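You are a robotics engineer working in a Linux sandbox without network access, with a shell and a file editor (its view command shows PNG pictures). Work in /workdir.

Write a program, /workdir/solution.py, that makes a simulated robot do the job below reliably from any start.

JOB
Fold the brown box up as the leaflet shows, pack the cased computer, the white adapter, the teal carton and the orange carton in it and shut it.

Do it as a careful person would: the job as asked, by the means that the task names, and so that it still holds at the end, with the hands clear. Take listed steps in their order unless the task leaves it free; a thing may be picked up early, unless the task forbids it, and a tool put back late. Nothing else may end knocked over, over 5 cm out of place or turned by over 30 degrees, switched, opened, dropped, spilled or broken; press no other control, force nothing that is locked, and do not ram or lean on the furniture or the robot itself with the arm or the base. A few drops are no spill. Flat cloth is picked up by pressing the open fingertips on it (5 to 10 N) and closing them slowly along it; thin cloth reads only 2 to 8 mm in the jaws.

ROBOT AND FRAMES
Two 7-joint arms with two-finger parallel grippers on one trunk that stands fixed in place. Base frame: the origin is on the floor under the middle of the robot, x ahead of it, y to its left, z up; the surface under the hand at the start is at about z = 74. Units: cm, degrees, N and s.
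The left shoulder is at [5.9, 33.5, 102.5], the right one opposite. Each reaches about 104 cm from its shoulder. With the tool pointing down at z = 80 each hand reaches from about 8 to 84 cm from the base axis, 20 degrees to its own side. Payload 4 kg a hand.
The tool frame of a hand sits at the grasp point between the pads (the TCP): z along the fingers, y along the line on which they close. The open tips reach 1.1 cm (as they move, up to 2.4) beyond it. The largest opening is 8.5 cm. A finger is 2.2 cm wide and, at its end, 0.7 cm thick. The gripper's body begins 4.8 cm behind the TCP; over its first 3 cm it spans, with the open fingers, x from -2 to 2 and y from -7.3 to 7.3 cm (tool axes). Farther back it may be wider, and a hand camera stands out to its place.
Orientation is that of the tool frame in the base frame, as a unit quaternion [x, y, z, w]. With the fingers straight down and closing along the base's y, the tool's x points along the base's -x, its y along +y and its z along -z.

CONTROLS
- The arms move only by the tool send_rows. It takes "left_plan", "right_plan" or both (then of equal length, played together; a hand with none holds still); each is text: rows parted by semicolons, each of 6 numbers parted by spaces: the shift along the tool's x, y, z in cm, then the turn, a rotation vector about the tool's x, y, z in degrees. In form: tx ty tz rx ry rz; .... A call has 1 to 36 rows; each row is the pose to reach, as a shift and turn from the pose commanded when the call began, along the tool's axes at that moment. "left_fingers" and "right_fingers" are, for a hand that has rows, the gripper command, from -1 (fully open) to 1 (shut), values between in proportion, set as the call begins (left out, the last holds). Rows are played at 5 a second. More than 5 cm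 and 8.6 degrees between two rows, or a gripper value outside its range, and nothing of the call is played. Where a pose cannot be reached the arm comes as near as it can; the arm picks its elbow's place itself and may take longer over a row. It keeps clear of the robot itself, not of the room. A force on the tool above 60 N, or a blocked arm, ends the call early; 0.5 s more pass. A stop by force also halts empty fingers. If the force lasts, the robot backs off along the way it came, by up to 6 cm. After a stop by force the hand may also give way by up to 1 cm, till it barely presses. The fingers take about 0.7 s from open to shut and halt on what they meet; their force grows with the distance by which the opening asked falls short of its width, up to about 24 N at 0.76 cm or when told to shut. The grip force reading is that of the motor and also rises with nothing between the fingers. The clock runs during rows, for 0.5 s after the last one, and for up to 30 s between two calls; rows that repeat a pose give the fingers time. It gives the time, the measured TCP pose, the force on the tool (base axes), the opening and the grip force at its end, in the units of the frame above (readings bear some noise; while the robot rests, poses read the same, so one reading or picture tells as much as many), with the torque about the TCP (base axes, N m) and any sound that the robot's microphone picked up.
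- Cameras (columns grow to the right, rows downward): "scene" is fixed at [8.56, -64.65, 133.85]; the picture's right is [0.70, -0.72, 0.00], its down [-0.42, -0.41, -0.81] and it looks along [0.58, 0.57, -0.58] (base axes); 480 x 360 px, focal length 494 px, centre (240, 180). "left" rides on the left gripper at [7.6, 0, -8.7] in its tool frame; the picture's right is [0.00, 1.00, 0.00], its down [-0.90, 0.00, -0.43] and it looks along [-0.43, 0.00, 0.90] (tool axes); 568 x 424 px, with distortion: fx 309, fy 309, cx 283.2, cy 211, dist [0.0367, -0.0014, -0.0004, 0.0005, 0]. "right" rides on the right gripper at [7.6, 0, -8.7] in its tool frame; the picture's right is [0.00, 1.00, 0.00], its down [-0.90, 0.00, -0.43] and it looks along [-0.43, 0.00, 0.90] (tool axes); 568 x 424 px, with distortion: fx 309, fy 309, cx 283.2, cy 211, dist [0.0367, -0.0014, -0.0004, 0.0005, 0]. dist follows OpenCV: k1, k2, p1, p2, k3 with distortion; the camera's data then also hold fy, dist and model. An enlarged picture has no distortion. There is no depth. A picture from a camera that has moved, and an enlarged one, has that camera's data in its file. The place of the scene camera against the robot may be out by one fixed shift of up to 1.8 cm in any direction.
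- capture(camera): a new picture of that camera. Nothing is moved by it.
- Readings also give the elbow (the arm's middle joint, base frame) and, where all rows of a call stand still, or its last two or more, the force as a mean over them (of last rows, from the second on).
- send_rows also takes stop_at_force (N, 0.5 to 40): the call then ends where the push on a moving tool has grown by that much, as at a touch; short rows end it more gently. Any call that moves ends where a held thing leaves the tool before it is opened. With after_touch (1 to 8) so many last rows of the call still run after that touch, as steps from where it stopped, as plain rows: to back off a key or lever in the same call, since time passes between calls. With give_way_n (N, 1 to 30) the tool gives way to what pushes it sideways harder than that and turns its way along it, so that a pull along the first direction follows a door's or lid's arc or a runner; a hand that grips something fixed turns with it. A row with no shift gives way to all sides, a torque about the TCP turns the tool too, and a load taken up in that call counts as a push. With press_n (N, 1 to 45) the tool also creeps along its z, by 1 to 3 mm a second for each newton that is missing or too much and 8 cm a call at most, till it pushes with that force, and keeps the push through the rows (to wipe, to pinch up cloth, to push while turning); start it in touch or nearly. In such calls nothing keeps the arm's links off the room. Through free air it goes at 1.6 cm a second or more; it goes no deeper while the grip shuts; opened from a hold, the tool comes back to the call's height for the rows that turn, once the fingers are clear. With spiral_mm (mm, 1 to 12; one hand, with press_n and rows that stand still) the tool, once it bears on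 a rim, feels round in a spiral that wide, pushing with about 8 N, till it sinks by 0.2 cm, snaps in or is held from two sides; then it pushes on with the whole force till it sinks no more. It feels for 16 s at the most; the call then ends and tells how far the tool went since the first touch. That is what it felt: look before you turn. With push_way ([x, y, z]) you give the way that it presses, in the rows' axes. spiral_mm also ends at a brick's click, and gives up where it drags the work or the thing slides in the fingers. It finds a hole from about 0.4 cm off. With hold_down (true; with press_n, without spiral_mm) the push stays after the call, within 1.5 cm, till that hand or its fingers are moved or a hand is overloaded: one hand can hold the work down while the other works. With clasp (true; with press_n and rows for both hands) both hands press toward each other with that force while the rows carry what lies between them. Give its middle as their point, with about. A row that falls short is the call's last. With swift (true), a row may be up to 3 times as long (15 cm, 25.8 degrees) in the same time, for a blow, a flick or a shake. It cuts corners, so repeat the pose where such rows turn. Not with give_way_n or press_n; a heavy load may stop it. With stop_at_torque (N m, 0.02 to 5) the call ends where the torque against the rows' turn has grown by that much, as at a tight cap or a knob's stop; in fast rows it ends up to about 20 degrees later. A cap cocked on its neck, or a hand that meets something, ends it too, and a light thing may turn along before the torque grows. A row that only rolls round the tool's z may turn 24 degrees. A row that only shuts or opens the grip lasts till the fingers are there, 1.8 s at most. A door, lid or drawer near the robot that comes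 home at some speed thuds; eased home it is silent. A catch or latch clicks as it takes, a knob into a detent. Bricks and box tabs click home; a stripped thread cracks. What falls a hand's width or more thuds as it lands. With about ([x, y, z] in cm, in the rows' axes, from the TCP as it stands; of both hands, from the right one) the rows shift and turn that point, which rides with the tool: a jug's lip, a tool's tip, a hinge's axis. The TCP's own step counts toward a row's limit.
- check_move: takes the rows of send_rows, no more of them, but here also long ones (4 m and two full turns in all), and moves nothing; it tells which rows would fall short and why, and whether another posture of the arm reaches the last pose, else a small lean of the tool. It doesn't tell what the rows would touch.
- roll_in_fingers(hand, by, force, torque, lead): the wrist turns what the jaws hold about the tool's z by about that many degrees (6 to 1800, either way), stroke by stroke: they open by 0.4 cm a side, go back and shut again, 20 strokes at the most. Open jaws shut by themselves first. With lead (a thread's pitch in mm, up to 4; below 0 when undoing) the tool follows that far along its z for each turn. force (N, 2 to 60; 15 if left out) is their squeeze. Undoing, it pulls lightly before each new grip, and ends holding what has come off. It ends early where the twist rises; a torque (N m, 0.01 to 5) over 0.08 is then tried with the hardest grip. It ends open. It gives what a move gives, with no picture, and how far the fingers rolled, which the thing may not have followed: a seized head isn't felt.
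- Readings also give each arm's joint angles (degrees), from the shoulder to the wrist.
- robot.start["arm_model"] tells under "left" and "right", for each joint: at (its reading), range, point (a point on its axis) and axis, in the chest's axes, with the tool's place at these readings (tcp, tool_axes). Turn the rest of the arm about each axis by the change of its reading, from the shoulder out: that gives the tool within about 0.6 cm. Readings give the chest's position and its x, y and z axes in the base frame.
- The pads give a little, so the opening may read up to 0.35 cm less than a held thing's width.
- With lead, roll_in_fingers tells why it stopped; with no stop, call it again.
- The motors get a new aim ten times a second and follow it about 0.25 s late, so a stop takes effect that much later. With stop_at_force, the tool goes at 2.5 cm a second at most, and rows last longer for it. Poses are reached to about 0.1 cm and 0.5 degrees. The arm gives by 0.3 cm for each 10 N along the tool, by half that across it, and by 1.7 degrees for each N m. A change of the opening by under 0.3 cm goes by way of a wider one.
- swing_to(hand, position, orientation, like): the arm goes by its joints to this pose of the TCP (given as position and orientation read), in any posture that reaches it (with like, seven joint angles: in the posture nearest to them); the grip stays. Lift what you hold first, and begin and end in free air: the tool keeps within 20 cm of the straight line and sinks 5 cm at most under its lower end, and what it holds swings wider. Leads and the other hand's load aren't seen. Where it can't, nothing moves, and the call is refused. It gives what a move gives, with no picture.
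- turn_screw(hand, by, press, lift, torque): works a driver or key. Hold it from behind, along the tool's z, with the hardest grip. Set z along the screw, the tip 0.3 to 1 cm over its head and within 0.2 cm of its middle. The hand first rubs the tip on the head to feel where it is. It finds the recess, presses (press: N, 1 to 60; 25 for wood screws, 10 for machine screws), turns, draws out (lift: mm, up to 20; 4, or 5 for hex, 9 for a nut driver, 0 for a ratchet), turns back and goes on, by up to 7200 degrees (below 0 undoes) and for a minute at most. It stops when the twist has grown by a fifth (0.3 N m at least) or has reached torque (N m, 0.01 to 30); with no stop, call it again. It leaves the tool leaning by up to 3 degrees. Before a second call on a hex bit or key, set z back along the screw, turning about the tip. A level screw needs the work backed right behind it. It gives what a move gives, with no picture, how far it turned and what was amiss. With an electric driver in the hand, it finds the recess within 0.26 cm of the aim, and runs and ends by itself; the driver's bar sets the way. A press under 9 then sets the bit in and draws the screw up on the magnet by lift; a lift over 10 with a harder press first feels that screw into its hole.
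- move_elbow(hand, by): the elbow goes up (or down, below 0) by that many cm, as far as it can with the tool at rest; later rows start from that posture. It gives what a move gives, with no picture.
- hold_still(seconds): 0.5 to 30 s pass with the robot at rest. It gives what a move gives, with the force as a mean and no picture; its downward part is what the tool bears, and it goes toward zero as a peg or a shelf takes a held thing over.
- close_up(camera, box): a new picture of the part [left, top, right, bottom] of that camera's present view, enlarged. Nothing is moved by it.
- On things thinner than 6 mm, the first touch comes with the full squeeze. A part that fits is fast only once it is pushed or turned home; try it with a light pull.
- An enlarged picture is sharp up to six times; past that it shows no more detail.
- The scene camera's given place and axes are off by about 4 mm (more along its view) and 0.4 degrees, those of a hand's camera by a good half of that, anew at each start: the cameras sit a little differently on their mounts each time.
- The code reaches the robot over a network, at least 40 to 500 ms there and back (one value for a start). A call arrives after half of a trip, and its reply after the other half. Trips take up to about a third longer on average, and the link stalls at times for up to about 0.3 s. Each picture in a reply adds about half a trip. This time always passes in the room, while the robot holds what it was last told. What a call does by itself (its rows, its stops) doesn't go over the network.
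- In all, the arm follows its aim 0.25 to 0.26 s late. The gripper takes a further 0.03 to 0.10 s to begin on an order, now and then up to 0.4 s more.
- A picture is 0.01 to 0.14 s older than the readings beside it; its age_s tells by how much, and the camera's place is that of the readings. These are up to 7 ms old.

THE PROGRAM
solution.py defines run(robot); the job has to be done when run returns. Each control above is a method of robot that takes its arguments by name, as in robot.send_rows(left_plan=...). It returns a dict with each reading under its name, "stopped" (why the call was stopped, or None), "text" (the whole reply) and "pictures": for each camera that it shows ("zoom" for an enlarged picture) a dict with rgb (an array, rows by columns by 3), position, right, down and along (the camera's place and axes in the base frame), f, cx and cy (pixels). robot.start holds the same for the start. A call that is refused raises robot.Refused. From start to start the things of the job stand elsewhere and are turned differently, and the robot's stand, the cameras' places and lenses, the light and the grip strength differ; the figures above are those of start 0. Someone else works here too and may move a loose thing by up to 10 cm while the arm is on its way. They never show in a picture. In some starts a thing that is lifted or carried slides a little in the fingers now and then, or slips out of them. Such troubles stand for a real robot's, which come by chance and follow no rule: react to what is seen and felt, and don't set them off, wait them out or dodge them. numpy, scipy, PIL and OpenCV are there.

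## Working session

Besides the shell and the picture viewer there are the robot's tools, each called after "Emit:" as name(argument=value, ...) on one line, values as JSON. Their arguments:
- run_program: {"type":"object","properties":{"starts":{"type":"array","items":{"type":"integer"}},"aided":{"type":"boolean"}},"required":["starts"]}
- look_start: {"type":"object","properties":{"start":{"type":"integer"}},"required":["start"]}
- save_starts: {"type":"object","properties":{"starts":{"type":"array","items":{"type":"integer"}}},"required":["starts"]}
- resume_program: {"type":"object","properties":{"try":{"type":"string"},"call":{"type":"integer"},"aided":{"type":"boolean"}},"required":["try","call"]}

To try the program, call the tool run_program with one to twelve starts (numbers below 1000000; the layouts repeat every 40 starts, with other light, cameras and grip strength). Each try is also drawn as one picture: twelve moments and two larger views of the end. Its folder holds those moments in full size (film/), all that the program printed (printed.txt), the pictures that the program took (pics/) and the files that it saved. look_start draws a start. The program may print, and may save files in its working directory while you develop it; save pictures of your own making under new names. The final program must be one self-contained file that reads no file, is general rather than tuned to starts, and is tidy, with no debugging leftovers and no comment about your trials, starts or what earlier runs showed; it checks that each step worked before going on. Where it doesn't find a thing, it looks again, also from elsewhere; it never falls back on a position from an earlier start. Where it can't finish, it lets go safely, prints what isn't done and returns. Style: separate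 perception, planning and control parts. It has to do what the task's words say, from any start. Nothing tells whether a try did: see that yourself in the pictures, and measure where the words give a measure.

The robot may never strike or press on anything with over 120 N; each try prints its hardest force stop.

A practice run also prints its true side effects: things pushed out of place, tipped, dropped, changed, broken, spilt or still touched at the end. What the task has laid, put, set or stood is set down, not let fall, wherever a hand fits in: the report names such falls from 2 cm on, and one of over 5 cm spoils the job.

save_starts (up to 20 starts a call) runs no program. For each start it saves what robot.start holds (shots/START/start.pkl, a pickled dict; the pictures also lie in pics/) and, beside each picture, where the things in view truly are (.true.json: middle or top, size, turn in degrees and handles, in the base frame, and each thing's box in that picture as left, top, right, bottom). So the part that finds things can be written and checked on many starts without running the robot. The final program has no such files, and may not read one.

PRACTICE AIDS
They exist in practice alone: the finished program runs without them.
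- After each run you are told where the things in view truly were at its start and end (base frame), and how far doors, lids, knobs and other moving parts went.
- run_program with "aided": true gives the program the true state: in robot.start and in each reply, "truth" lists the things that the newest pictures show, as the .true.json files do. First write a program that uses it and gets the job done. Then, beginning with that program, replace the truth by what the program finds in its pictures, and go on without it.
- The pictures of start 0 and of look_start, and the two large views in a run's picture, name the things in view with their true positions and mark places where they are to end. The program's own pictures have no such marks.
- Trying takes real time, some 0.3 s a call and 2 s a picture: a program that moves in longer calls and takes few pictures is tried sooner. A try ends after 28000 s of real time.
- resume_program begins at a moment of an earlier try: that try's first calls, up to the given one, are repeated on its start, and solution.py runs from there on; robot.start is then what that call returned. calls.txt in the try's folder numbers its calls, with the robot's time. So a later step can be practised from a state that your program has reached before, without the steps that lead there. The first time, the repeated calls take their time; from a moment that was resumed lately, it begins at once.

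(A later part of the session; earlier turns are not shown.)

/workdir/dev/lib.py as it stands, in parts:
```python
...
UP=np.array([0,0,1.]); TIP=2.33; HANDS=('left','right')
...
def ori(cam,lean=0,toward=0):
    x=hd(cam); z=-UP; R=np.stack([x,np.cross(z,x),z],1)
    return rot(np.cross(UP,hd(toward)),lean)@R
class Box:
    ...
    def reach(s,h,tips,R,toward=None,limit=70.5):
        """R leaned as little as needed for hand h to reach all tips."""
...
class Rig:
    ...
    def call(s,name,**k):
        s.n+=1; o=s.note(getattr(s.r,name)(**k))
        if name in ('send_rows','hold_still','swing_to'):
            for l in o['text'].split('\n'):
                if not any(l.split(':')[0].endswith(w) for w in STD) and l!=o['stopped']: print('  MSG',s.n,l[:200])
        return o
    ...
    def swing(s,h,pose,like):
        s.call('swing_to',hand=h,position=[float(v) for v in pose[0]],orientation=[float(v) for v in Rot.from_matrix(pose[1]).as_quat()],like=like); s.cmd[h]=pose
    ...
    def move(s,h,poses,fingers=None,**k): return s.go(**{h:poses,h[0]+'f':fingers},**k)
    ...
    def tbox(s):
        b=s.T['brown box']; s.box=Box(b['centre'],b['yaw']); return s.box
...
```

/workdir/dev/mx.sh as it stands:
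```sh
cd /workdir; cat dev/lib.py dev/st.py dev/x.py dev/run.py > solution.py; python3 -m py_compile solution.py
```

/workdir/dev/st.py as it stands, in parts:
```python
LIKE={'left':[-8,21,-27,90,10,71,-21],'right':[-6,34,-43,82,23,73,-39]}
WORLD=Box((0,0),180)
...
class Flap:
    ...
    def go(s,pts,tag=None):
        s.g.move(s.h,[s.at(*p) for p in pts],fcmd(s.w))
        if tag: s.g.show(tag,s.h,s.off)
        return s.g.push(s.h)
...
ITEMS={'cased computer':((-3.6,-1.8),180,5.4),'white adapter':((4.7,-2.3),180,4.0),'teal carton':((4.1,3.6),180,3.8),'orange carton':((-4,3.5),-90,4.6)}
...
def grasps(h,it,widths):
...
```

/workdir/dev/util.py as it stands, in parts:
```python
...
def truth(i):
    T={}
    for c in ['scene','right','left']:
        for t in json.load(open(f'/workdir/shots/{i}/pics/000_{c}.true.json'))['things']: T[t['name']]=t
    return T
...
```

Emit:
resume_program(try="runs/041_start27", call=112, aided=true)

```text
start 27: the program ran to its end; ended at 266 s after 10 calls; force stops 0; side effects: none; picture: runs/043_start27/film.png
truly, at the start (base frame, cm): brown box middle [50.8, -18.1, 74.1], turned 177.0 degrees; cased computer middle [45.3, 10.6, 75.3], turned 16.0 degrees; brown box inside top [50.8, -18.3, 74.3], turned 177.0 degrees; white adapter middle [73.0, 17.8, 75.2], turned 124.0 degrees; teal carton middle [61.2, 8.2, 75.2], turned 102.0 degrees; orange carton middle [51.7, 2.2, 75.1], turned 65.0 degrees; brown box back wall middle [50.3, -27.6, 74.1], turned to -0.0 degrees (shut 90.0, open 0.0); brown box right back ear middle [38.6, -26.9, 74.1], turned to 0.0 degrees (shut 90.0, open 0.0); brown box lid middle [49.8, -36.5, 74.1], turned to 0.0 degrees (shut 90.0, open 0.0); brown box right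 side middle [39.1, -17.5, 74.1], turned to 0.0 degrees (shut 90.0, open 0.0); brown box right lid wing middle [39.0, -36.2, 74.1], turned to 0.0 degrees (shut 90.0, open 0.0); brown box left back ear middle [62.0, -28.2, 74.1], turned to 0.0 degrees (shut 90.0, open 0.0); brown box left side middle [62.5, -18.8, 74.1], turned to 0.0 degrees (shut 90.0, open 0.0); brown box left lid wing middle [60.5, -37.4, 74.1], turned to 0.0 degrees (shut 90.0, open 0.0); brown box front wall middle [51.4, -8.7, 74.1], turned to -0.0 degrees (shut 90.0, open 0.0); brown box lid flap middle [49.3, -45.0, 74.1], turned to 0.0 degrees (shut 90.0, open 0.0)
truly, at the end (base frame, cm): brown box middle [45.8, -23.7, 74.2], turned 179.0 degrees; cased computer middle [41.8, 3.1, 75.3], turned 21.0 degrees; brown box inside top [45.8, -23.8, 74.3], turned 179.0 degrees; orange carton middle [51.7, 2.2, 75.1], turned 65.0 degrees; brown box front wall middle [46.0, -16.2, 76.2], turned to 89.3 degrees (shut 90.0, open 0.0); brown box wall top middle [45.9, -16.6, 78.3], turned to 82.6 degrees (shut 90.0, open 0.0); brown box inner wall middle [45.9, -17.0, 76.3], turned to 96.4 degrees (shut 90.0, open 0.0); brown box right side middle [36.1, -23.5, 76.2], turned to 89.3 degrees (shut 90.0, open 0.0); brown box left side middle [55.5, -23.9, 76.2], turned to 88.6 degrees (shut 90.0, open 0.0); brown box right back ear middle [38.3, -31.0, 76.2], turned to 79.2 degrees (shut 90.0, open 0.0); brown box left back ear middle [53.0, -31.1, 76.2], turned to 84.0 degrees (shut 90.0, open 0.0); brown box back wall middle [45.6, -33.1, 74.2], turned to -0.0 degrees (shut 90.0, open 0.0)
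truly, parts that move: brown box back wall turns from 90 (shut) to 0 (open) degrees: -0 at the start, -0.1 to -0 on the way, -0 at the end; brown box right back ear turns from 90 (shut) to 0 (open) degrees: 0 at the start, 0 to 79.2 on the way, 79.2 at the end; brown box lid turns from 90 (shut) to 0 (open) degrees: 0 at the start, 0 to 0 on the way, 0 at the end; brown box right side turns from 90 (shut) to 0 (open) degrees: 0 at the start, 0 to 90.1 on the way, 89.3 at the end; brown box right lid wing turns from 90 (shut) to 0 (open) degrees: 0 at the start, 0 to 0.1 on the way, 0.1 at the end; brown box left back ear turns from 90 (shut) to 0 (open) degrees: 0 at the start, 0 to 84 on the way, 84 at the end; brown box left side turns from 90 (shut) to 0 (open) degrees: 0 at the start, 0 to 88.6 on the way, 88.6 at the end; brown box left lid wing turns from 90 (shut) to 0 (open) degrees: 0 at the start, 0 to 0 on the way, 0 at the end
{'name': 'cased computer', 'centre': [45.3, 10.6, 75.3], 'size': [8.4, 5.4, 2.7], 'yaw': 16.0, 'tilt': 0, 'foot_top_z': [74.0, 76.7]}
11 [45.3, 10.6, 75.3] 16.0 True [-0.4  0.2  0.4] 7.98
8 [45.3, 10.6, 75.3] 16.0 True [-0.5 -1.  -0.1] 7.98
5 [42.6, 4.8, 75.3] 21.0 True [-0.3 -0.3 -0.1] 7.98
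3 [41.8, 3.1, 75.3] 21.0 True [0.  0.  0.8] 7.98
1.5 [41.8, 3.1, 75.3] 21.0 True [-0.1  0.3 -0.2] 7.98
0 [41.8, 3.1, 75.3] 21.0 True [-0.2 -0.5 -0.3] 7.98
7 [41.8, 3.1, 75.3] 21.0 True [0.04 0.01 0.08] 6.99
6 [41.8, 3.1, 75.3] 21.0 True [-0.09 -0.06  0.03] 5.99
1 [41.8, 3.1, 75.3] 21.0 True [-0.02 -0.03 -0.23] 1.04
[-10.4, 4.6, -27.3, 119.2, 12.6, 37.9, -25.3] [31.1, 59.4, -34.9, 73.4, 35.8, 57.8, -55.5] 265.8
```

```bash
cd /workdir; cat dev/edges.py | head -50; cat > dev/x.py <<'E'
CAM=np.array([7.6,0,-8.7])
def view(F,at,R): 
    R=F.R@R; return (F.p(at)-R@CAM,R)
def job(g):
    B=g.tbox(); T=dict(g.T)
    for h,y in (('left',18),('right',-20)): g.swing(h,view(WORLD,(-42,-y,52),ori(180,35,0)),LIKE[h])
    g.go(left=[g.cmd['left']]*3,right=[g.cmd['right']]*3,lf=1,rf=1); print(g.last['pictures'].keys(),g.last['left_joint angles'],g.last['right_joint angles'])
    home={h:g.cmd[h] for h in HANDS}
    for h in HANDS: g.call('capture',camera=h)
    T.update(g.T); B=g.tbox(); F=Box(B.p((0,7,0)),180)
    def shot(h,p): g.move(h,[p]*3); g.call('capture',camera=h)
    g.move('left',view(WORLD,(-42,-35,45),ori(180,35,0)))
    shot('right',view(F,(4,0,32),ori(180,28,0)))
    shot('right',view(F,(4,14,30),B.reach('right',[(4,13,18)],ori(90,8,-90))))
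    g.move('right',view(WORLD,(-42,45,45),ori(180,35,0)))
    shot('left',view(F,(4,-4,32),ori(180,30,-20)))
    shot('left',view(F,(4,-20,30),ori(-90,12,0)))
    for n in ITEMS:
        it=g.T.get(n)
        if not it: print('no',n); continue
        G=grasps('left',it,[v for v in it['size'][:2] if v<7])
        if not G: print('unreachable',n); continue
        p,R=G[0][1]; g.move('left',(p+UP*14,R),-1); shot('left',(p+UP*4.5,R)); print(n,G[0][0],g.T[n]['centre'],g.T[n]['yaw']); g.move('left',(p+UP*14,R))
E
sh dev/mx.sh; python3 - <<'E'
import sys; sys.path.insert(0,'dev')
from util import *
for i in range(40):
    T=truth(i); b=T['brown box']
    print(i,b['centre'][:2],b['yaw'],[(n[0],round(T[n]['centre'][0]),round(T[n]['centre'][1]),round(np.hypot(T[n]['centre'][0]-5.9,T[n]['centre'][1]-33.5))) for n in ('cased computer','white adapter','teal carton','orange carton') if n in T])
E
```

```text
import sys; sys.path.insert(0,'dev')
from util import *
E={}
for i in range(40):
    T=truth(i); b=T['brown box']; prof=[];ms=[]
    for c in ['scene','left','right']:
        p=loadpic(f'shots/{i}/pics/000_{c}.png')
        im,m=ortho(p,(0,0),0,(20,100),(-50,30),74,4)
        im=im.astype(float); g=(im[...,1]>im[...,0]*1.08)&(im[...,1]>im[...,2]*1.02)&(im[...,1]>50)&m
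        prof.append(g.sum(0))
    p=np.sum(prof,0); k=np.where(p>0.2*p.max())[0]
    E[i]=20+k[0]/4
    its=[T[n]['centre'][:2] for n in ['cased computer','white adapter','teal carton','orange carton'] if n in T]
    print(i,'mat',E[i],20+k[-1]/4,'box',b['centre'][:2],round(b['yaw']%360),'minY',min(x[1] for x in its),'maxX',max(x[0] for x in its),end=' | ' if i%2==0 else '\n')
0 [49.6, -11.1] -154.0 [('c', 79, 18, 75), ('w', 53, 13, 51), ('t', 63, 14, 60), ('o', 52, 22, 47)]
1 [62.1, -22.6] -176.0 [('c', 75, 1, 76), ('w', 56, 4, 59), ('t', 75, 11, 72), ('o', 65, 5, 65)]
2 [62.9, -23.7] 176.0 [('c', 73, 4, 74), ('w', 58, -4, 64), ('t', 76, 17, 73), ('o', 63, 14, 60)]
3 [53.5, -25.9] -176.0 [('c', 61, 6, 62), ('w', 48, -3, 56), ('t', 83, 5, 82), ('o', 46, 6, 48)]
4 [57.6, -3.6] -164.0 [('c', 60, 34, 54), ('w', 43, 26, 38), ('t', 66, 24, 61), ('o', 52, 19, 48)]
5 [60.9, -3.6] 175.0 [('c', 77, 28, 71), ('w', 56, 22, 51), ('t', 62, 35, 56), ('o', 64, 17, 60)]
6 [61.7, -20.5] -169.0 [('c', 72, 4, 72), ('w', 58, 7, 59), ('t', 83, 8, 81), ('o', 56, 16, 53)]
7 [50.0, -24.0] 159.0 [('c', 43, 0, 50), ('w', 70, 12, 67), ('t', 53, 7, 54), ('o', 60, -4, 66)]
8 [57.5, -6.6] 167.0 [('c', 68, 15, 65), ('w', 52, 17, 49), ('t', 68, 26, 62), ('o', 54, 26, 49)]
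9 [55.4, -25.4] 146.0 [('c', 68, 3, 69), ('w', 58, 1, 62), ('t', 81, 9, 79), ('o', 63, 15, 60)]
10 [57.7, -18.7] 160.0 [('c', 60, 5, 62), ('w', 48, 2, 52), ('t', 78, 16, 74), ('o', 46, 12, 45)]
11 [55.3, -17.2] 174.0 [('c', 43, 9, 44), ('w', 59, 19, 55), ('t', 43, 21, 39), ('o', 55, 5, 57)]
12 [54.5, -11.2] 172.0 [('c', 57, 26, 51), ('w', 59, 13, 57), ('t', 76, 17, 72), ('o', 71, 7, 71)]
13 [58.9, -5.7] 140.0 [('c', 60, 22, 55), ('w', 61, 34, 55), ('t', 74, 18, 70), ('o', 82, 22, 77)]
14 [55.7, -3.7] 152.0 [('c', 62, 23, 57), ('w', 69, 13, 67), ('t', 70, 35, 64), ('o', 60, 36, 54)]
15 [54.1, -8.3] -168.0 [('c', 72, 13, 69), ('w', 52, 18, 48), ('t', 81, 24, 76), ('o', 70, 26, 65)]
16 [62.3, -7.2] 172.0 [('c', 64, 16, 61), ('w', 46, 30, 40), ('t', 64, 28, 59), ('o', 44, 17, 42)]
17 [56.3, -17.6] -164.0 [('c', 66, 5, 67), ('w', 46, 5, 49), ('t', 57, 20, 53), ('o', 42, 14, 41)]
18 [63.4, -27.0] -160.0 [('c', 77, 6, 77), ('w', 66, 7, 66), ('t', 76, 16, 73), ('o', 68, 17, 64)]
19 [49.9, -18.4] -178.0 [('c', 66, 3, 67), ('w', 57, 22, 52), ('t', 73, 13, 70), ('o', 46, 3, 50)]
20 [51.5, -9.8] -180.0 [('c', 43, 36, 37), ('w', 51, 24, 46), ('t', 67, 23, 62), ('o', 53, 12, 52)]
21 [52.3, -10.4] 168.0 [('c', 50, 31, 44), ('w', 55, 16, 52), ('t', 60, 26, 55), ('o', 41, 15, 40)]
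22 [59.9, -16.6] 156.0 [('c', 48, 22, 43), ('w', 75, 14, 72), ('t', 69, 5, 69), ('o', 48, 13, 47)]
23 [63.8, -0.8] 174.0 [('c', 82, 22, 77), ('w', 88, 32, 82), ('t', 72, 27, 67), ('o', 62, 23, 57)]
24 [63.2, -3.9] 173.0 [('c', 69, 18, 65), ('w', 54, 18, 50), ('t', 83, 28, 77), ('o', 60, 26, 55)]
25 [62.0, -8.1] -155.0 [('c', 74, 18, 69), ('w', 53, 24, 48), ('t', 60, 15, 57), ('o', 64, 28, 58)]
26 [62.5, -21.0] -180.0 [('c', 58, 14, 55), ('w', 53, 4, 55), ('t', 75, 17, 71), ('o', 44, 13, 44)]
27 [50.8, -18.1] 177.0 [('c', 45, 11, 46), ('w', 73, 18, 69), ('t', 61, 8, 61), ('o', 52, 2, 55)]
28 [52.9, -17.8] 143.0 [('c', 60, 9, 59), ('w', 42, 7, 45), ('t', 71, 17, 67), ('o', 50, 16, 47)]
29 [55.8, -15.7] 156.0 [('c', 66, 15, 63), ('w', 55, 16, 52), ('t', 73, 27, 67), ('o', 46, 6, 49)]
30 [54.9, -13.9] -176.0 [('c', 60, 7, 61), ('w', 60, 16, 56), ('t', 80, 1, 80), ('o', 49, 10, 49)]
31 [54.7, -11.8] 168.0 [('c', 60, 18, 56), ('w', 49, 12, 48), ('t', 77, 29, 71), ('o', 53, 28, 47)]
32 [55.9, -18.6] -178.0 [('c', 60, 6, 61), ('w', 49, 12, 48), ('t', 44, 21, 40), ('o', 75, 8, 73)]
33 [61.7, -18.8] 169.0 [('c', 80, -2, 82), ('w', 62, 1, 65), ('t', 76, 12, 73), ('o', 63, 10, 62)]
34 [55.2, -11.9] -151.0 [('c', 50, 12, 48), ('w', 59, 20, 55), ('t', 58, 31, 52), ('o', 47, 25, 42)]
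35 [62.5, -10.1] 179.0 [('c', 58, 28, 52), ('w', 62, 16, 59), ('t', 72, 22, 67), ('o', 47, 22, 43)]
36 [65.1, -24.5] -159.0 [('c', 69, 8, 68), ('w', 56, 14, 54), ('t', 79, -4, 82), ('o', 69, -2, 73)]
37 [51.6, -9.7] -171.0 [('c', 78, 21, 73), ('w', 51, 17, 48), ('t', 66, 30, 60), ('o', 43, 18, 40)]
38 [64.1, -21.9] 162.0 [('c', 74, -2, 77), ('w', 52, 1, 57), ('t', 62, 8, 62), ('o', 74, 9, 72)]
39 [50.8, -19.8] -159.0 [('c', 56, 18, 53), ('w', 68, 26, 62), ('t', 48, 7, 50), ('o', 72, 16, 69)]
```

Emit:
run_program(starts=[0,1,3,7,9,13,18,23,30,33,36,38], aided=true)

```text
start 0: the program ran to its end; ended at 72 s after 31 calls; force stops 0; side effects: none; picture: runs/044_start0/film.png
truly, at the start (base frame, cm): brown box middle [49.6, -11.1, 74.1], turned -154.0 degrees; cased computer middle [79.0, 18.3, 75.3], turned 165.0 degrees; brown box inside top [49.7, -11.3, 74.3], turned -154.0 degrees; white adapter middle [52.9, 12.7, 75.2], turned 13.0 degrees; teal carton middle [62.9, 14.1, 75.2], turned -100.0 degrees; orange carton middle [51.7, 21.7, 75.1], turned 161.0 degrees; brown box back wall middle [53.8, -19.6, 74.1], turned to -0.0 degrees (shut 90.0, open 0.0); brown box right back ear middle [43.3, -24.7, 74.1], turned to 0.0 degrees (shut 90.0, open 0.0); brown box lid middle [57.7, -27.7, 74.1], turned to 0.0 degrees (shut 90.0, open 0.0); brown box left back ear middle [64.3, -14.5, 74.1], turned to 0.0 degrees (shut 90.0, open 0.0); brown box right side middle [39.1, -16.3, 74.1], turned to 0.0 degrees (shut 90.0, open 0.0); brown box left side middle [60.2, -6.0, 74.1], turned to 0.0 degrees (shut 90.0, open 0.0); brown box front wall middle [45.5, -2.6, 74.1], turned to -0.0 degrees (shut 90.0, open 0.0); brown box right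 lid wing middle [48.2, -32.6, 74.1], turned to 0.0 degrees (shut 90.0, open 0.0); brown box left lid wing middle [67.5, -23.2, 74.1], turned to 0.0 degrees (shut 90.0, open 0.0); brown box wall top middle [44.4, -0.5, 74.1], turned to -0.0 degrees (shut 90.0, open 0.0)
truly, at the end (base frame, cm): brown box middle [49.6, -11.1, 74.1], turned -154.0 degrees; cased computer middle [79.0, 18.3, 75.3], turned 165.0 degrees; brown box inside top [49.7, -11.3, 74.3], turned -154.0 degrees; white adapter middle [52.9, 12.7, 75.2], turned 13.0 degrees; teal carton middle [62.9, 14.1, 75.2], turned -100.0 degrees; orange carton middle [51.7, 21.7, 75.1], turned 161.0 degrees; brown box left front ear middle [55.9, 2.7, 74.1], turned to 0.0 degrees (shut 90.0, open 0.0); brown box inner wall middle [43.4, 1.6, 74.1], turned to 0.0 degrees (shut 90.0, open 0.0); brown box wall top middle [44.4, -0.5, 74.1], turned to -0.0 degrees (shut 90.0, open 0.0); brown box front wall middle [45.5, -2.6, 74.1], turned to -0.0 degrees (shut 90.0, open 0.0); brown box left side middle [60.2, -6.0, 74.1], turned to 0.0 degrees (shut 90.0, open 0.0); white spacer middle [58.2, 52.0, 75.1], turned -90.0 degrees; brown box right lid wing middle [48.2, -32.6, 74.1], turned to 0.0 degrees (shut 90.0, open 0.0); brown box right front ear middle [34.9, -7.6, 74.1], turned to 0.0 degrees (shut 90.0, open 0.0); copper heat sink middle [49.7, 56.5, 74.7], turned -100.0 degrees; white spacer middle [58.2, 56.6, 75.1], turned -87.0 degrees
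truly, parts that move: brown box back wall turns from 90 (shut) to 0 (open) degrees: -0 at the start, -0 to -0 on the way, -0 at the end; brown box right back ear turns from 90 (shut) to 0 (open) degrees: 0 at the start, 0 to 0 on the way, 0 at the end; brown box lid turns from 90 (shut) to 0 (open) degrees: 0 at the start, 0 to 0 on the way, 0 at the end; brown box left back ear turns from 90 (shut) to 0 (open) degrees: 0 at the start, 0 to 0 on the way, 0 at the end; brown box right side turns from 90 (shut) to 0 (open) degrees: 0 at the start, 0 to 0 on the way, 0 at the end; brown box left side turns from 90 (shut) to 0 (open) degrees: 0 at the start, 0 to 0 on the way, 0 at the end; brown box front wall turns from 90 (shut) to 0 (open) degrees: -0 at the start, -0 to -0 on the way, -0 at the end; brown box right lid wing turns from 90 (shut) to 0 (open) degrees: 0 at the start, 0 to 0 on the way, 0 at the end
dict_keys([]) [11.9, -12.4, -21.8, 108.1, 17.7, 54.8, -41.0] [28.9, -13.5, -5.9, 109.8, 21.7, 55.8, -42.6]
cased computer 17.4 [79.0, 18.3, 75.3] 165.0
white adapter 4.0 [52.9, 12.7, 75.2] 13.0
teal carton 3.8 [62.9, 14.1, 75.2] -100.0
orange carton 4.0 [51.7, 21.7, 75.1] 161.0
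[-16.4, 38.5, -49.1, 93.0, 31.9, 63.2, -22.4] [40.0, -26.0, 48.8, 123.2, 19.4, 40.7, 0.7] 71.5

start 1: the program ran to its end; ended at 75 s after 31 calls; force stops 0; side effects: none; picture: runs/044_start1/film.png
truly, at the start (base frame, cm): brown box middle [62.1, -22.6, 74.1], turned -176.0 degrees; cased computer middle [74.7, 1.1, 75.3], turned -25.0 degrees; brown box inside top [62.1, -22.7, 74.3], turned -176.0 degrees; white adapter middle [56.4, 3.9, 75.2], turned 49.0 degrees; teal carton middle [74.8, 11.0, 75.2], turned 141.0 degrees; orange carton middle [64.6, 4.6, 75.1], turned 157.0 degrees; brown box right back ear middle [51.2, -32.8, 74.1], turned to 0.0 degrees (shut 90.0, open 0.0); brown box right lid wing middle [52.8, -42.0, 74.1], turned to 0.0 degrees (shut 90.0, open 0.0); brown box back wall middle [62.8, -32.0, 74.1], turned to -0.0 degrees (shut 90.0, open 0.0); brown box right side middle [50.4, -23.4, 74.1], turned to 0.0 degrees (shut 90.0, open 0.0); brown box lid middle [63.5, -40.9, 74.1], turned to 0.0 degrees (shut 90.0, open 0.0); brown box lid flap middle [64.2, -49.4, 74.1], turned to 0.0 degrees (shut 90.0, open 0.0); brown box right front ear middle [49.7, -13.8, 74.1], turned to 0.0 degrees (shut 90.0, open 0.0); brown box left back ear middle [74.5, -31.0, 74.1], turned to 0.0 degrees (shut 90.0, open 0.0); brown box left lid wing middle [74.2, -40.4, 74.1], turned to 0.0 degrees (shut 90.0, open 0.0); brown box front wall middle [61.4, -13.1, 74.1], turned to -0.0 degrees (shut 90.0, open 0.0)
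truly, at the end (base frame, cm): brown box middle [62.1, -22.6, 74.1], turned -176.0 degrees; cased computer middle [74.7, 1.1, 75.3], turned -25.0 degrees; brown box inside top [62.1, -22.7, 74.3], turned -176.0 degrees; white adapter middle [56.4, 3.9, 75.2], turned 49.0 degrees; teal carton middle [74.8, 11.0, 75.2], turned 141.0 degrees; orange carton middle [64.6, 4.6, 75.1], turned 157.0 degrees; brown box inner wall middle [61.0, -8.4, 74.1], turned to 0.0 degrees (shut 90.0, open 0.0); brown box wall top middle [61.2, -10.7, 74.1], turned to -0.0 degrees (shut 90.0, open 0.0); brown box front wall middle [61.4, -13.1, 74.1], turned to -0.0 degrees (shut 90.0, open 0.0); brown box left front ear middle [73.1, -12.1, 74.1], turned to 0.0 degrees (shut 90.0, open 0.0); brown box right front ear middle [49.7, -13.8, 74.1], turned to 0.0 degrees (shut 90.0, open 0.0); brown box left side middle [73.8, -21.7, 74.1], turned to 0.0 degrees (shut 90.0, open 0.0); brown box right lid wing middle [52.8, -42.0, 74.1], turned to 0.0 degrees (shut 90.0, open 0.0); brown box right side middle [50.4, -23.4, 74.1], turned to 0.0 degrees (shut 90.0, open 0.0); brown box right back ear middle [51.2, -32.8, 74.1], turned to 0.0 degrees (shut 90.0, open 0.0); brown box back wall middle [62.8, -32.0, 74.1], turned to -0.0 degrees (shut 90.0, open 0.0)
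truly, parts that move: brown box right back ear turns from 90 (shut) to 0 (open) degrees: 0 at the start, 0 to 0 on the way, 0 at the end; brown box right lid wing turns from 90 (shut) to 0 (open) degrees: 0 at the start, 0 to 0 on the way, 0 at the end; brown box back wall turns from 90 (shut) to 0 (open) degrees: -0 at the start, -0 to -0 on the way, -0 at the end; brown box right side turns from 90 (shut) to 0 (open) degrees: 0 at the start, 0 to 0 on the way, 0 at the end; brown box lid turns from 90 (shut) to 0 (open) degrees: 0 at the start, 0 to 0 on the way, 0 at the end; brown box lid flap turns from 90 (shut) to 0 (open) degrees: 0 at the start, 0 to 0 on the way, 0 at the end; brown box right front ear turns from 90 (shut) to 0 (open) degrees: 0 at the start, 0 to 0 on the way, 0 at the end; brown box left back ear turns from 90 (shut) to 0 (open) degrees: 0 at the start, 0 to 0 on the way, 0 at the end
dict_keys([]) [11.3, -12.2, -22.4, 107.8, 17.5, 55.3, -40.6] [29.3, -13.4, -5.6, 109.8, 21.9, 55.9, -42.7]
cased computer 17.4 [74.7, 1.1, 75.3] -25.0
white adapter 4.0 [56.4, 3.9, 75.2] 49.0
teal carton 11.8 [74.8, 11.0, 75.2] 141.0
orange carton 4.0 [64.6, 4.6, 75.1] 157.0
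[14.8, 58.0, -35.1, 44.4, 29.5, 83.8, -15.7] [30.0, -22.3, 45.0, 123.3, 8.9, 38.9, 12.2] 75.0

start 3: the program ran to its end; ended at 45 s after 16 calls; force stops 0; side effects: none; picture: runs/044_start3/film.png
truly, at the start (base frame, cm): brown box middle [53.5, -25.9, 74.1], turned -176.0 degrees; cased computer middle [61.4, 6.4, 75.3], turned -116.0 degrees; brown box inside top [53.5, -26.1, 74.3], turned -176.0 degrees; white adapter middle [48.1, -3.4, 75.2], turned -98.0 degrees; teal carton middle [83.2, 5.0, 75.2], turned -147.0 degrees; orange carton middle [45.9, 6.5, 75.1], turned 71.0 degrees; brown box back wall middle [54.2, -35.4, 74.1], turned to -0.0 degrees (shut 90.0, open 0.0); brown box right side middle [41.8, -26.8, 74.1], turned to 0.0 degrees (shut 90.0, open 0.0); brown box right back ear middle [42.5, -36.1, 74.1], turned to 0.0 degrees (shut 90.0, open 0.0); brown box front wall middle [52.8, -16.5, 74.1], turned to -0.0 degrees (shut 90.0, open 0.0); brown box lid middle [54.8, -44.3, 74.1], turned to 0.0 degrees (shut 90.0, open 0.0); brown box right front ear middle [41.2, -17.1, 74.1], turned to 0.0 degrees (shut 90.0, open 0.0); brown box left side middle [65.2, -25.1, 74.1], turned to 0.0 degrees (shut 90.0, open 0.0); brown box wall top middle [52.7, -14.1, 74.1], turned to -0.0 degrees (shut 90.0, open 0.0); brown box inner wall middle [52.5, -11.7, 74.1], turned to 0.0 degrees (shut 90.0, open 0.0); brown box left back ear middle [65.9, -34.5, 74.1], turned to 0.0 degrees (shut 90.0, open 0.0)
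truly, at the end (base frame, cm): brown box middle [53.5, -25.9, 74.1], turned -176.0 degrees; brown box inside top [53.5, -26.1, 74.3], turned -176.0 degrees; white adapter middle [48.1, -3.4, 75.2], turned -98.0 degrees; teal carton middle [83.2, 5.0, 75.2], turned -147.0 degrees; brown box inner wall middle [52.5, -11.7, 74.1], turned to 0.0 degrees (shut 90.0, open 0.0); brown box wall top middle [52.7, -14.1, 74.1], turned to -0.0 degrees (shut 90.0, open 0.0); brown box front wall middle [52.8, -16.5, 74.1], turned to -0.0 degrees (shut 90.0, open 0.0); brown box left front ear middle [64.5, -15.5, 74.1], turned to 0.0 degrees (shut 90.0, open 0.0); brown box right front ear middle [41.2, -17.1, 74.1], turned to 0.0 degrees (shut 90.0, open 0.0); brown box left side middle [65.2, -25.1, 74.1], turned to 0.0 degrees (shut 90.0, open 0.0); brown box right side middle [41.8, -26.8, 74.1], turned to 0.0 degrees (shut 90.0, open 0.0); brown box right lid wing middle [44.1, -45.3, 74.1], turned to 0.0 degrees (shut 90.0, open 0.0); brown box back wall middle [54.2, -35.4, 74.1], turned to -0.0 degrees (shut 90.0, open 0.0); brown box left back ear middle [65.9, -34.5, 74.1], turned to 0.0 degrees (shut 90.0, open 0.0); brown box right back ear middle [42.5, -36.1, 74.1], turned to 0.0 degrees (shut 90.0, open 0.0); brown box lid middle [54.8, -44.3, 74.1], turned to 0.0 degrees (shut 90.0, open 0.0)
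truly, parts that move: brown box back wall turns from 90 (shut) to 0 (open) degrees: -0 at the start, -0 to -0 on the way, -0 at the end; brown box right side turns from 90 (shut) to 0 (open) degrees: 0 at the start, 0 to 0 on the way, 0 at the end; brown box right back ear turns from 90 (shut) to 0 (open) degrees: 0 at the start, 0 to 0 on the way, 0 at the end; brown box front wall turns from 90 (shut) to 0 (open) degrees: -0 at the start, -0 to -0 on the way, -0 at the end; brown box lid turns from 90 (shut) to 0 (open) degrees: 0 at the start, 0 to 0 on the way, 0 at the end; brown box right front ear turns from 90 (shut) to 0 (open) degrees: 0 at the start, 0 to 0 on the way, 0 at the end; brown box left side turns from 90 (shut) to 0 (open) degrees: 0 at the start, 0 to 0 on the way, 0 at the end; brown box wall top turns from 90 (shut) to 0 (open) degrees: -0 at the start, -0 to -0 on the way, -0 at the end
dict_keys([]) [10.8, -12.5, -22.5, 108.0, 17.0, 54.9, -40.2] [28.1, -13.5, -6.4, 109.8, 21.4, 55.7, -42.4]
  MSG 16 left hand out of reach, approached as far as the arm can: row 10 (row 10: joint 7 at its end (1 is at the shoulder); short by 1.3 cm and 7.0 degrees)
  STOP 16 None
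FAIL None
[64.7, 77.0, 111.3, 50.0, -87.1, 109.2, -175.2] [40.9, -26.8, 49.4, 123.1, 20.2, 41.0, 0.4] 45.0

start 7: the program ran to its end; ended at 45 s after 16 calls; force stops 0; side effects: none; picture: runs/044_start7/film.png
truly, at the start (base frame, cm): brown box middle [50.0, -24.0, 74.1], turned 159.0 degrees; cased computer middle [42.9, 0.3, 75.3], turned 67.0 degrees; brown box inside top [49.9, -24.1, 74.3], turned 159.0 degrees; white adapter middle [69.6, 12.5, 75.2], turned 128.0 degrees; teal carton middle [52.6, 7.1, 75.2], turned -73.0 degrees; orange carton middle [60.2, -3.7, 75.1], turned -124.0 degrees; brown box back wall middle [46.5, -32.8, 74.1], turned to -0.0 degrees (shut 90.0, open 0.0); brown box right back ear middle [35.6, -28.5, 74.1], turned to 0.0 degrees (shut 90.0, open 0.0); brown box right side middle [39.1, -19.7, 74.1], turned to 0.0 degrees (shut 90.0, open 0.0); brown box lid middle [43.2, -41.1, 74.1], turned to -0.0 degrees (shut 90.0, open 0.0); brown box left back ear middle [57.4, -37.0, 74.1], turned to 0.0 degrees (shut 90.0, open 0.0); brown box left side middle [60.9, -28.3, 74.1], turned to 0.0 degrees (shut 90.0, open 0.0); brown box right lid wing middle [33.1, -37.5, 74.1], turned to 0.0 degrees (shut 90.0, open 0.0); brown box front wall middle [53.4, -15.2, 74.1], turned to -0.0 degrees (shut 90.0, open 0.0); brown box left lid wing middle [53.1, -45.3, 74.1], turned to 0.0 degrees (shut 90.0, open 0.0); brown box wall top middle [54.3, -12.9, 74.1], turned to -0.0 degrees (shut 90.0, open 0.0)
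truly, at the end (base frame, cm): brown box middle [50.0, -24.0, 74.1], turned 159.0 degrees; cased computer middle [42.9, 0.3, 75.3], turned 67.0 degrees; brown box inside top [49.9, -24.1, 74.3], turned 159.0 degrees; white adapter middle [69.6, 12.5, 75.2], turned 128.0 degrees; teal carton middle [52.6, 7.1, 75.2], turned -73.0 degrees; orange carton middle [60.2, -3.7, 75.1], turned -124.0 degrees; brown box right front ear middle [42.6, -10.7, 74.1], turned to 0.0 degrees (shut 90.0, open 0.0); brown box wall top middle [54.3, -12.9, 74.1], turned to -0.0 degrees (shut 90.0, open 0.0); brown box inner wall middle [55.2, -10.8, 74.1], turned to 0.0 degrees (shut 90.0, open 0.0); brown box front wall middle [53.4, -15.2, 74.1], turned to -0.0 degrees (shut 90.0, open 0.0); brown box right side middle [39.1, -19.7, 74.1], turned to 0.0 degrees (shut 90.0, open 0.0); brown box right back ear middle [35.6, -28.5, 74.1], turned to 0.0 degrees (shut 90.0, open 0.0); brown box left front ear middle [64.4, -19.3, 74.1], turned to -0.0 degrees (shut 90.0, open 0.0); brown box back wall middle [46.5, -32.8, 74.1], turned to -0.0 degrees (shut 90.0, open 0.0); brown box left side middle [60.9, -28.3, 74.1], turned to 0.0 degrees (shut 90.0, open 0.0); brown box lid flap middle [40.1, -49.0, 74.1], turned to 0.0 degrees (shut 90.0, open 0.0)
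truly, parts that move: brown box back wall turns from 90 (shut) to 0 (open) degrees: -0 at the start, -0 to -0 on the way, -0 at the end; brown box right back ear turns from 90 (shut) to 0 (open) degrees: 0 at the start, 0 to 0 on the way, 0 at the end; brown box right side turns from 90 (shut) to 0 (open) degrees: 0 at the start, 0 to 0 on the way, 0 at the end; brown box lid turns from 90 (shut) to 0 (open) degrees: -0 at the start, -0 to -0 on the way, -0 at the end; brown box left back ear turns from 90 (shut) to 0 (open) degrees: 0 at the start, 0 to 0 on the way, 0 at the end; brown box left side turns from 90 (shut) to 0 (open) degrees: 0 at the start, 0 to 0 on the way, 0 at the end; brown box right lid wing turns from 90 (shut) to 0 (open) degrees: 0 at the start, 0 to 0 on the way, 0 at the end; brown box front wall turns from 90 (shut) to 0 (open) degrees: -0 at the start, -0 to -0 on the way, -0 at the end
dict_keys([]) [10.7, -12.3, -23.0, 108.1, 17.7, 54.9, -41.1] [28.3, -13.4, -6.4, 109.6, 21.5, 56.0, -42.7]
  MSG 16 left hand out of reach, approached as far as the arm can: row 11 (row 11: joint 6, 7 at its end (1 is at the shoulder); short by 1.0 cm and 9.0 degrees)
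  STOP 16 None
FAIL None
[80.6, 82.7, 122.1, 72.8, -86.3, 117.4, -175.3] [30.3, -22.3, 45.3, 123.1, 9.0, 39.2, 12.3] 45.0

start 9: the program ran to its end; ended at 67 s after 31 calls; force stops 0; side effects: none; picture: runs/044_start9/film.png
truly, at the start (base frame, cm): brown box middle [55.4, -25.4, 74.1], turned 146.0 degrees; cased computer middle [68.4, 3.2, 75.3], turned 153.0 degrees; brown box inside top [55.3, -25.5, 74.3], turned 146.0 degrees; white adapter middle [58.4, 0.9, 75.2], turned 131.0 degrees; teal carton middle [81.2, 9.0, 75.2], turned 11.0 degrees; orange carton middle [63.1, 15.2, 75.1], turned -98.0 degrees; brown box right back ear middle [40.4, -26.8, 74.1], turned to 0.0 degrees (shut 90.0, open 0.0); brown box back wall middle [50.2, -33.3, 74.1], turned to -0.0 degrees (shut 90.0, open 0.0); brown box right side middle [45.6, -18.9, 74.1], turned to 0.0 degrees (shut 90.0, open 0.0); brown box right lid wing middle [36.1, -35.1, 74.1], turned to 0.0 degrees (shut 90.0, open 0.0); brown box lid middle [45.2, -40.8, 74.1], turned to -0.0 degrees (shut 90.0, open 0.0); brown box left back ear middle [59.9, -39.7, 74.1], turned to 0.0 degrees (shut 90.0, open 0.0); brown box lid flap middle [40.5, -47.9, 74.1], turned to 0.0 degrees (shut 90.0, open 0.0); brown box left lid wing middle [54.0, -46.9, 74.1], turned to 0.0 degrees (shut 90.0, open 0.0); brown box front wall middle [60.6, -17.5, 74.1], turned to -0.0 degrees (shut 90.0, open 0.0); brown box right front ear middle [51.0, -10.9, 74.1], turned to 0.0 degrees (shut 90.0, open 0.0)
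truly, at the end (base frame, cm): brown box middle [55.4, -25.4, 74.1], turned 146.0 degrees; cased computer middle [68.4, 3.2, 75.3], turned 153.0 degrees; brown box inside top [55.3, -25.5, 74.3], turned 146.0 degrees; white adapter middle [58.4, 0.9, 75.2], turned 131.0 degrees; teal carton middle [81.2, 9.0, 75.2], turned 11.0 degrees; orange carton middle [63.1, 15.2, 75.1], turned -98.0 degrees; brown box inner wall middle [63.2, -13.6, 74.1], turned to 0.0 degrees (shut 90.0, open 0.0); brown box right front ear middle [51.0, -10.9, 74.1], turned to 0.0 degrees (shut 90.0, open 0.0); brown box lid flap middle [40.5, -47.9, 74.1], turned to 0.0 degrees (shut 90.0, open 0.0); brown box lid middle [45.2, -40.8, 74.1], turned to -0.0 degrees (shut 90.0, open 0.0); brown box wall top middle [61.9, -15.5, 74.1], turned to -0.0 degrees (shut 90.0, open 0.0); brown box right lid wing middle [36.1, -35.1, 74.1], turned to 0.0 degrees (shut 90.0, open 0.0); brown box left lid wing middle [54.0, -46.9, 74.1], turned to 0.0 degrees (shut 90.0, open 0.0); brown box back wall middle [50.2, -33.3, 74.1], turned to -0.0 degrees (shut 90.0, open 0.0); brown box front wall middle [60.6, -17.5, 74.1], turned to -0.0 degrees (shut 90.0, open 0.0); brown box right back ear middle [40.4, -26.8, 74.1], turned to 0.0 degrees (shut 90.0, open 0.0)
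truly, parts that move: brown box right back ear turns from 90 (shut) to 0 (open) degrees: 0 at the start, 0 to 0 on the way, 0 at the end; brown box back wall turns from 90 (shut) to 0 (open) degrees: -0 at the start, -0 to -0 on the way, -0 at the end; brown box right side turns from 90 (shut) to 0 (open) degrees: 0 at the start, 0 to 0 on the way, 0 at the end; brown box right lid wing turns from 90 (shut) to 0 (open) degrees: 0 at the start, 0 to 0 on the way, 0 at the end; brown box lid turns from 90 (shut) to 0 (open) degrees: -0 at the start, -0 to -0 on the way, -0 at the end; brown box left back ear turns from 90 (shut) to 0 (open) degrees: 0 at the start, 0 to 0 on the way, 0 at the end; brown box lid flap turns from 90 (shut) to 0 (open) degrees: 0 at the start, 0 to 0 on the way, 0 at the end; brown box left lid wing turns from 90 (shut) to 0 (open) degrees: 0 at the start, 0 to 0 on the way, 0 at the end
dict_keys([]) [10.6, -12.3, -22.8, 107.9, 17.1, 55.1, -40.2] [29.6, -13.4, -5.4, 109.7, 22.0, 56.0, -43.0]
cased computer 5.4 [68.4, 3.2, 75.3] 153.0
white adapter 4.0 [58.4, 0.9, 75.2] 131.0
teal carton 23.8 [81.2, 9.0, 75.2] 11.0
orange carton 4.0 [63.1, 15.2, 75.1] -98.0
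[-5.6, 57.5, -59.1, 61.6, 46.7, 82.6, 54.1] [34.8, -24.1, 46.9, 123.1, 14.0, 39.7, 6.7] 67.1

start 13: the program ran to its end; ended at 57 s after 31 calls; force stops 0; side effects: none; picture: runs/044_start13/film.png
truly, at the start (base frame, cm): brown box middle [58.9, -5.7, 74.1], turned 140.0 degrees; cased computer middle [59.6, 22.1, 75.3], turned -168.0 degrees; brown box inside top [58.8, -5.8, 74.3], turned 140.0 degrees; white adapter middle [61.2, 33.6, 75.2], turned 176.0 degrees; teal carton middle [73.9, 17.5, 75.2], turned 138.0 degrees; orange carton middle [82.1, 22.4, 75.1], turned 86.0 degrees; brown box right back ear middle [43.9, -5.5, 74.1], turned to 0.0 degrees (shut 90.0, open 0.0); brown box right lid wing middle [38.7, -13.3, 74.1], turned to 0.0 degrees (shut 90.0, open 0.0); brown box back wall middle [52.8, -13.0, 74.1], turned to -0.0 degrees (shut 90.0, open 0.0); brown box right side middle [49.8, 1.8, 74.1], turned to 0.0 degrees (shut 90.0, open 0.0); brown box lid middle [47.1, -19.9, 74.1], turned to -0.0 degrees (shut 90.0, open 0.0); brown box right front ear middle [56.0, 9.2, 74.1], turned to 0.0 degrees (shut 90.0, open 0.0); brown box lid flap middle [41.7, -26.4, 74.1], turned to 0.0 degrees (shut 90.0, open 0.0); brown box left back ear middle [61.9, -20.4, 74.1], turned to 0.0 degrees (shut 90.0, open 0.0); brown box front wall middle [64.9, 1.6, 74.1], turned to -0.0 degrees (shut 90.0, open 0.0); brown box left lid wing middle [55.2, -27.0, 74.1], turned to 0.0 degrees (shut 90.0, open 0.0)
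truly, at the end (base frame, cm): brown box middle [58.9, -5.7, 74.1], turned 140.0 degrees; brown box inside top [58.8, -5.8, 74.3], turned 140.0 degrees; teal carton middle [73.9, 17.5, 75.2], turned 138.0 degrees; orange carton middle [82.1, 22.4, 75.1], turned 86.0 degrees; brown box inner wall middle [67.9, 5.2, 74.1], turned to 0.0 degrees (shut 90.0, open 0.0); brown box wall top middle [66.4, 3.4, 74.1], turned to -0.0 degrees (shut 90.0, open 0.0); brown box front wall middle [64.9, 1.6, 74.1], turned to -0.0 degrees (shut 90.0, open 0.0); box leaflet middle [91.7, -7.3, 87.3], turned -87.0 degrees; brown box left front ear middle [74.0, -5.7, 74.1], turned to -0.0 degrees (shut 90.0, open 0.0); brown box lid flap middle [41.7, -26.4, 74.1], turned to 0.0 degrees (shut 90.0, open 0.0); brown box left lid wing middle [55.2, -27.0, 74.1], turned to 0.0 degrees (shut 90.0, open 0.0); brown box right side middle [49.8, 1.8, 74.1], turned to 0.0 degrees (shut 90.0, open 0.0); brown box left side middle [67.9, -13.2, 74.1], turned to 0.0 degrees (shut 90.0, open 0.0); brown box lid middle [47.1, -19.9, 74.1], turned to -0.0 degrees (shut 90.0, open 0.0)
truly, parts that move: brown box right back ear turns from 90 (shut) to 0 (open) degrees: 0 at the start, 0 to 0 on the way, 0 at the end; brown box right lid wing turns from 90 (shut) to 0 (open) degrees: 0 at the start, 0 to 0 on the way, 0 at the end; brown box back wall turns from 90 (shut) to 0 (open) degrees: -0 at the start, -0 to -0 on the way, -0 at the end; brown box right side turns from 90 (shut) to 0 (open) degrees: 0 at the start, 0 to 0 on the way, 0 at the end; brown box lid turns from 90 (shut) to 0 (open) degrees: -0 at the start, -0 to -0 on the way, -0 at the end; brown box right front ear turns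 from 90 (shut) to 0 (open) degrees: 0 at the start, 0 to 0 on the way, 0 at the end; brown box lid flap turns from 90 (shut) to 0 (open) degrees: 0 at the start, 0 to 0 on the way, 0 at the end; brown box left back ear turns from 90 (shut) to 0 (open) degrees: 0 at the start, 0 to 0 on the way, 0 at the end
dict_keys([]) [13.6, -12.4, -20.3, 108.4, 18.0, 54.8, -41.3] [29.2, -13.4, -5.8, 109.7, 22.0, 56.0, -42.9]
cased computer 5.4 [59.6, 22.1, 75.3] -168.0
white adapter 4.0 [61.2, 33.6, 75.2] 176.0
teal carton 7.8 [73.9, 17.5, 75.2] 138.0
orange carton 20.6 [82.1, 22.4, 75.1] 86.0
[1.3, 63.3, -29.9, 32.5, 30.0, 72.3, -13.4] [44.3, -28.9, 50.2, 123.3, 24.8, 42.2, -4.4] 56.6

start 18: the program ran to its end; ended at 40 s after 14 calls; force stops 0; side effects: none; picture: runs/044_start18/film.png
truly, at the start (base frame, cm): brown box middle [63.4, -27.0, 74.1], turned -160.0 degrees; cased computer middle [77.1, 5.5, 75.3], turned 149.0 degrees; brown box inside top [63.5, -27.1, 74.3], turned -160.0 degrees; white adapter middle [65.8, 6.8, 75.2], turned -141.0 degrees; teal carton middle [76.4, 15.6, 75.2], turned -140.0 degrees; orange carton middle [67.9, 17.1, 75.1], turned 101.0 degrees; brown box right front ear middle [49.1, -22.0, 74.1], turned to 0.0 degrees (shut 90.0, open 0.0); brown box front wall middle [60.1, -18.1, 74.1], turned to -0.0 degrees (shut 90.0, open 0.0); brown box wall top middle [59.3, -15.8, 74.1], turned to -0.0 degrees (shut 90.0, open 0.0); brown box right side middle [52.4, -31.0, 74.1], turned to 0.0 degrees (shut 90.0, open 0.0); brown box inner wall middle [58.5, -13.6, 74.1], turned to 0.0 degrees (shut 90.0, open 0.0); brown box right back ear middle [55.7, -39.8, 74.1], turned to 0.0 degrees (shut 90.0, open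 0.0); brown box left front ear middle [71.1, -13.9, 74.1], turned to 0.0 degrees (shut 90.0, open 0.0); brown box back wall middle [66.7, -35.8, 74.1], turned to -0.0 degrees (shut 90.0, open 0.0); brown box left side middle [74.4, -22.9, 74.1], turned to 0.0 degrees (shut 90.0, open 0.0); brown box right lid wing middle [59.8, -48.2, 74.1], turned to 0.0 degrees (shut 90.0, open 0.0)
truly, at the end (base frame, cm): brown box middle [63.4, -27.0, 74.1], turned -160.0 degrees; cased computer middle [77.1, 5.5, 75.3], turned 149.0 degrees; brown box inside top [63.5, -27.1, 74.3], turned -160.0 degrees; white adapter middle [65.8, 6.8, 75.2], turned -141.0 degrees; teal carton middle [76.4, 15.6, 75.2], turned -140.0 degrees; orange carton middle [67.9, 17.1, 75.1], turned 101.0 degrees; brown box right side middle [52.4, -31.0, 74.1], turned to 0.0 degrees (shut 90.0, open 0.0); brown box back wall middle [66.7, -35.8, 74.1], turned to -0.0 degrees (shut 90.0, open 0.0); brown box right back ear middle [55.7, -39.8, 74.1], turned to 0.0 degrees (shut 90.0, open 0.0); brown box front wall middle [60.1, -18.1, 74.1], turned to -0.0 degrees (shut 90.0, open 0.0); brown box right front ear middle [49.1, -22.0, 74.1], turned to 0.0 degrees (shut 90.0, open 0.0); brown box wall top middle [59.3, -15.8, 74.1], turned to -0.0 degrees (shut 90.0, open 0.0); brown box left side middle [74.4, -22.9, 74.1], turned to 0.0 degrees (shut 90.0, open 0.0); brown box inner wall middle [58.5, -13.6, 74.1], turned to 0.0 degrees (shut 90.0, open 0.0); brown box lid middle [69.8, -44.2, 74.1], turned to 0.0 degrees (shut 90.0, open 0.0); brown box right lid wing middle [59.8, -48.2, 74.1], turned to 0.0 degrees (shut 90.0, open 0.0)
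truly, parts that move: brown box right front ear turns from 90 (shut) to 0 (open) degrees: 0 at the start, 0 to 0 on the way, 0 at the end; brown box front wall turns from 90 (shut) to 0 (open) degrees: -0 at the start, -0 to -0 on the way, -0 at the end; brown box wall top turns from 90 (shut) to 0 (open) degrees: -0 at the start, -0 to -0 on the way, -0 at the end; brown box right side turns from 90 (shut) to 0 (open) degrees: 0 at the start, 0 to 0 on the way, 0 at the end; brown box inner wall turns from 90 (shut) to 0 (open) degrees: 0 at the start, 0 to 0 on the way, 0 at the end; brown box right back ear turns from 90 (shut) to 0 (open) degrees: 0 at the start, 0 to 0 on the way, 0 at the end; brown box left front ear turns from 90 (shut) to 0 (open) degrees: 0 at the start, 0 to 0 on the way, 0 at the end; brown box back wall turns from 90 (shut) to 0 (open) degrees: -0 at the start, -0 to -0 on the way, -0 at the end
dict_keys([]) [11.3, -12.4, -22.4, 108.1, 17.6, 55.0, -40.7] [28.3, -13.5, -6.1, 109.7, 21.3, 55.7, -42.3]
  MSG 14 left hand out of reach, approached as far as the arm can: row 2 (row 2: joint 4 at its end (1 is at the shoulder); short by 0.6 cm and 6.0 degrees)
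  STOP 14 None
FAIL None
[56.1, 74.5, -18.8, 1.2, 37.1, 82.1, -66.7] [30.1, -22.0, 45.3, 123.0, 8.6, 39.0, 12.5] 39.8

start 23: the program ran to its end; ended at 74 s after 31 calls; force stops 0; side effects: none; picture: runs/044_start23/film.png
truly, at the start (base frame, cm): brown box middle [63.8, -0.8, 74.1], turned 174.0 degrees; cased computer middle [81.7, 22.1, 75.3], turned -20.0 degrees; brown box inside top [63.8, -0.9, 74.3], turned 174.0 degrees; white adapter middle [87.6, 32.4, 75.2], turned 8.0 degrees; teal carton middle [72.3, 26.9, 75.2], turned -109.0 degrees; orange carton middle [62.2, 23.1, 75.1], turned -80.0 degrees; brown box right back ear middle [51.3, -8.9, 74.1], turned to 0.0 degrees (shut 90.0, open 0.0); brown box right side middle [52.2, 0.4, 74.1], turned to 0.0 degrees (shut 90.0, open 0.0); brown box back wall middle [62.9, -10.2, 74.1], turned to -0.0 degrees (shut 90.0, open 0.0); brown box right lid wing middle [51.2, -18.3, 74.1], turned to 0.0 degrees (shut 90.0, open 0.0); brown box lid middle [62.0, -19.1, 74.1], turned to 0.0 degrees (shut 90.0, open 0.0); brown box right front ear middle [53.2, 10.0, 74.1], turned to 0.0 degrees (shut 90.0, open 0.0); brown box front wall middle [64.8, 8.7, 74.1], turned to -0.0 degrees (shut 90.0, open 0.0); brown box lid flap middle [61.1, -27.6, 74.1], turned to 0.0 degrees (shut 90.0, open 0.0); brown box left back ear middle [74.5, -11.3, 74.1], turned to 0.0 degrees (shut 90.0, open 0.0); brown box wall top middle [65.1, 11.0, 74.1], turned to -0.0 degrees (shut 90.0, open 0.0)
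truly, at the end (base frame, cm): brown box middle [63.8, -0.8, 74.1], turned 174.0 degrees; cased computer middle [81.7, 22.1, 75.3], turned -20.0 degrees; brown box inside top [63.8, -0.9, 74.3], turned 174.0 degrees; white adapter middle [87.6, 32.4, 75.2], turned 8.0 degrees; teal carton middle [75.3, 34.6, 75.2], turned -109.0 degrees; orange carton middle [62.2, 23.1, 75.1], turned -80.0 degrees; brown box inner wall middle [65.3, 13.4, 74.1], turned to 0.0 degrees (shut 90.0, open 0.0); brown box wall top middle [65.1, 11.0, 74.1], turned to -0.0 degrees (shut 90.0, open 0.0); brown box front wall middle [64.8, 8.7, 74.1], turned to -0.0 degrees (shut 90.0, open 0.0); brown box right front ear middle [53.2, 10.0, 74.1], turned to 0.0 degrees (shut 90.0, open 0.0); brown box left front ear middle [76.5, 7.6, 74.1], turned to 0.0 degrees (shut 90.0, open 0.0); brown box right side middle [52.2, 0.4, 74.1], turned to 0.0 degrees (shut 90.0, open 0.0); brown box left side middle [75.5, -2.0, 74.1], turned to 0.0 degrees (shut 90.0, open 0.0); brown box back wall middle [62.9, -10.2, 74.1], turned to -0.0 degrees (shut 90.0, open 0.0); brown box right back ear middle [51.3, -8.9, 74.1], turned to 0.0 degrees (shut 90.0, open 0.0); brown box left back ear middle [74.5, -11.3, 74.1], turned to 0.0 degrees (shut 90.0, open 0.0)
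truly, parts that move: brown box right back ear turns from 90 (shut) to 0 (open) degrees: 0 at the start, 0 to 0 on the way, 0 at the end; brown box right side turns from 90 (shut) to 0 (open) degrees: 0 at the start, 0 to 0 on the way, 0 at the end; brown box back wall turns from 90 (shut) to 0 (open) degrees: -0 at the start, -0 to -0 on the way, -0 at the end; brown box right lid wing turns from 90 (shut) to 0 (open) degrees: 0 at the start, 0 to 0 on the way, 0 at the end; brown box lid turns from 90 (shut) to 0 (open) degrees: 0 at the start, 0 to 0 on the way, 0 at the end; brown box right front ear turns from 90 (shut) to 0 (open) degrees: 0 at the start, 0 to 0 on the way, 0 at the end; brown box front wall turns from 90 (shut) to 0 (open) degrees: -0 at the start, -0 to -0 on the way, -0 at the end; brown box lid flap turns from 90 (shut) to 0 (open) degrees: 0 at the start, 0 to 0 on the way, 0 at the end
dict_keys([]) [14.8, -12.1, -19.6, 108.1, 18.5, 55.2, -42.0] [29.7, -13.5, -5.4, 109.9, 22.0, 55.8, -43.2]
cased computer 21.4 [81.7, 22.1, 75.3] -20.0
white adapter 28.0 [87.6, 32.4, 75.2] 8.0
teal carton 3.8 [75.3, 34.6, 75.2] -109.0
orange carton 4.0 [62.2, 23.1, 75.1] -80.0
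[-9.4, 47.8, -40.6, 69.5, 30.4, 72.9, 49.9] [38.3, -25.2, 48.7, 123.2, 17.3, 40.1, 3.5] 74.2

start 30: the program ran to its end; ended at 67 s after 31 calls; force stops 0; side effects: none; picture: runs/044_start30/film.png
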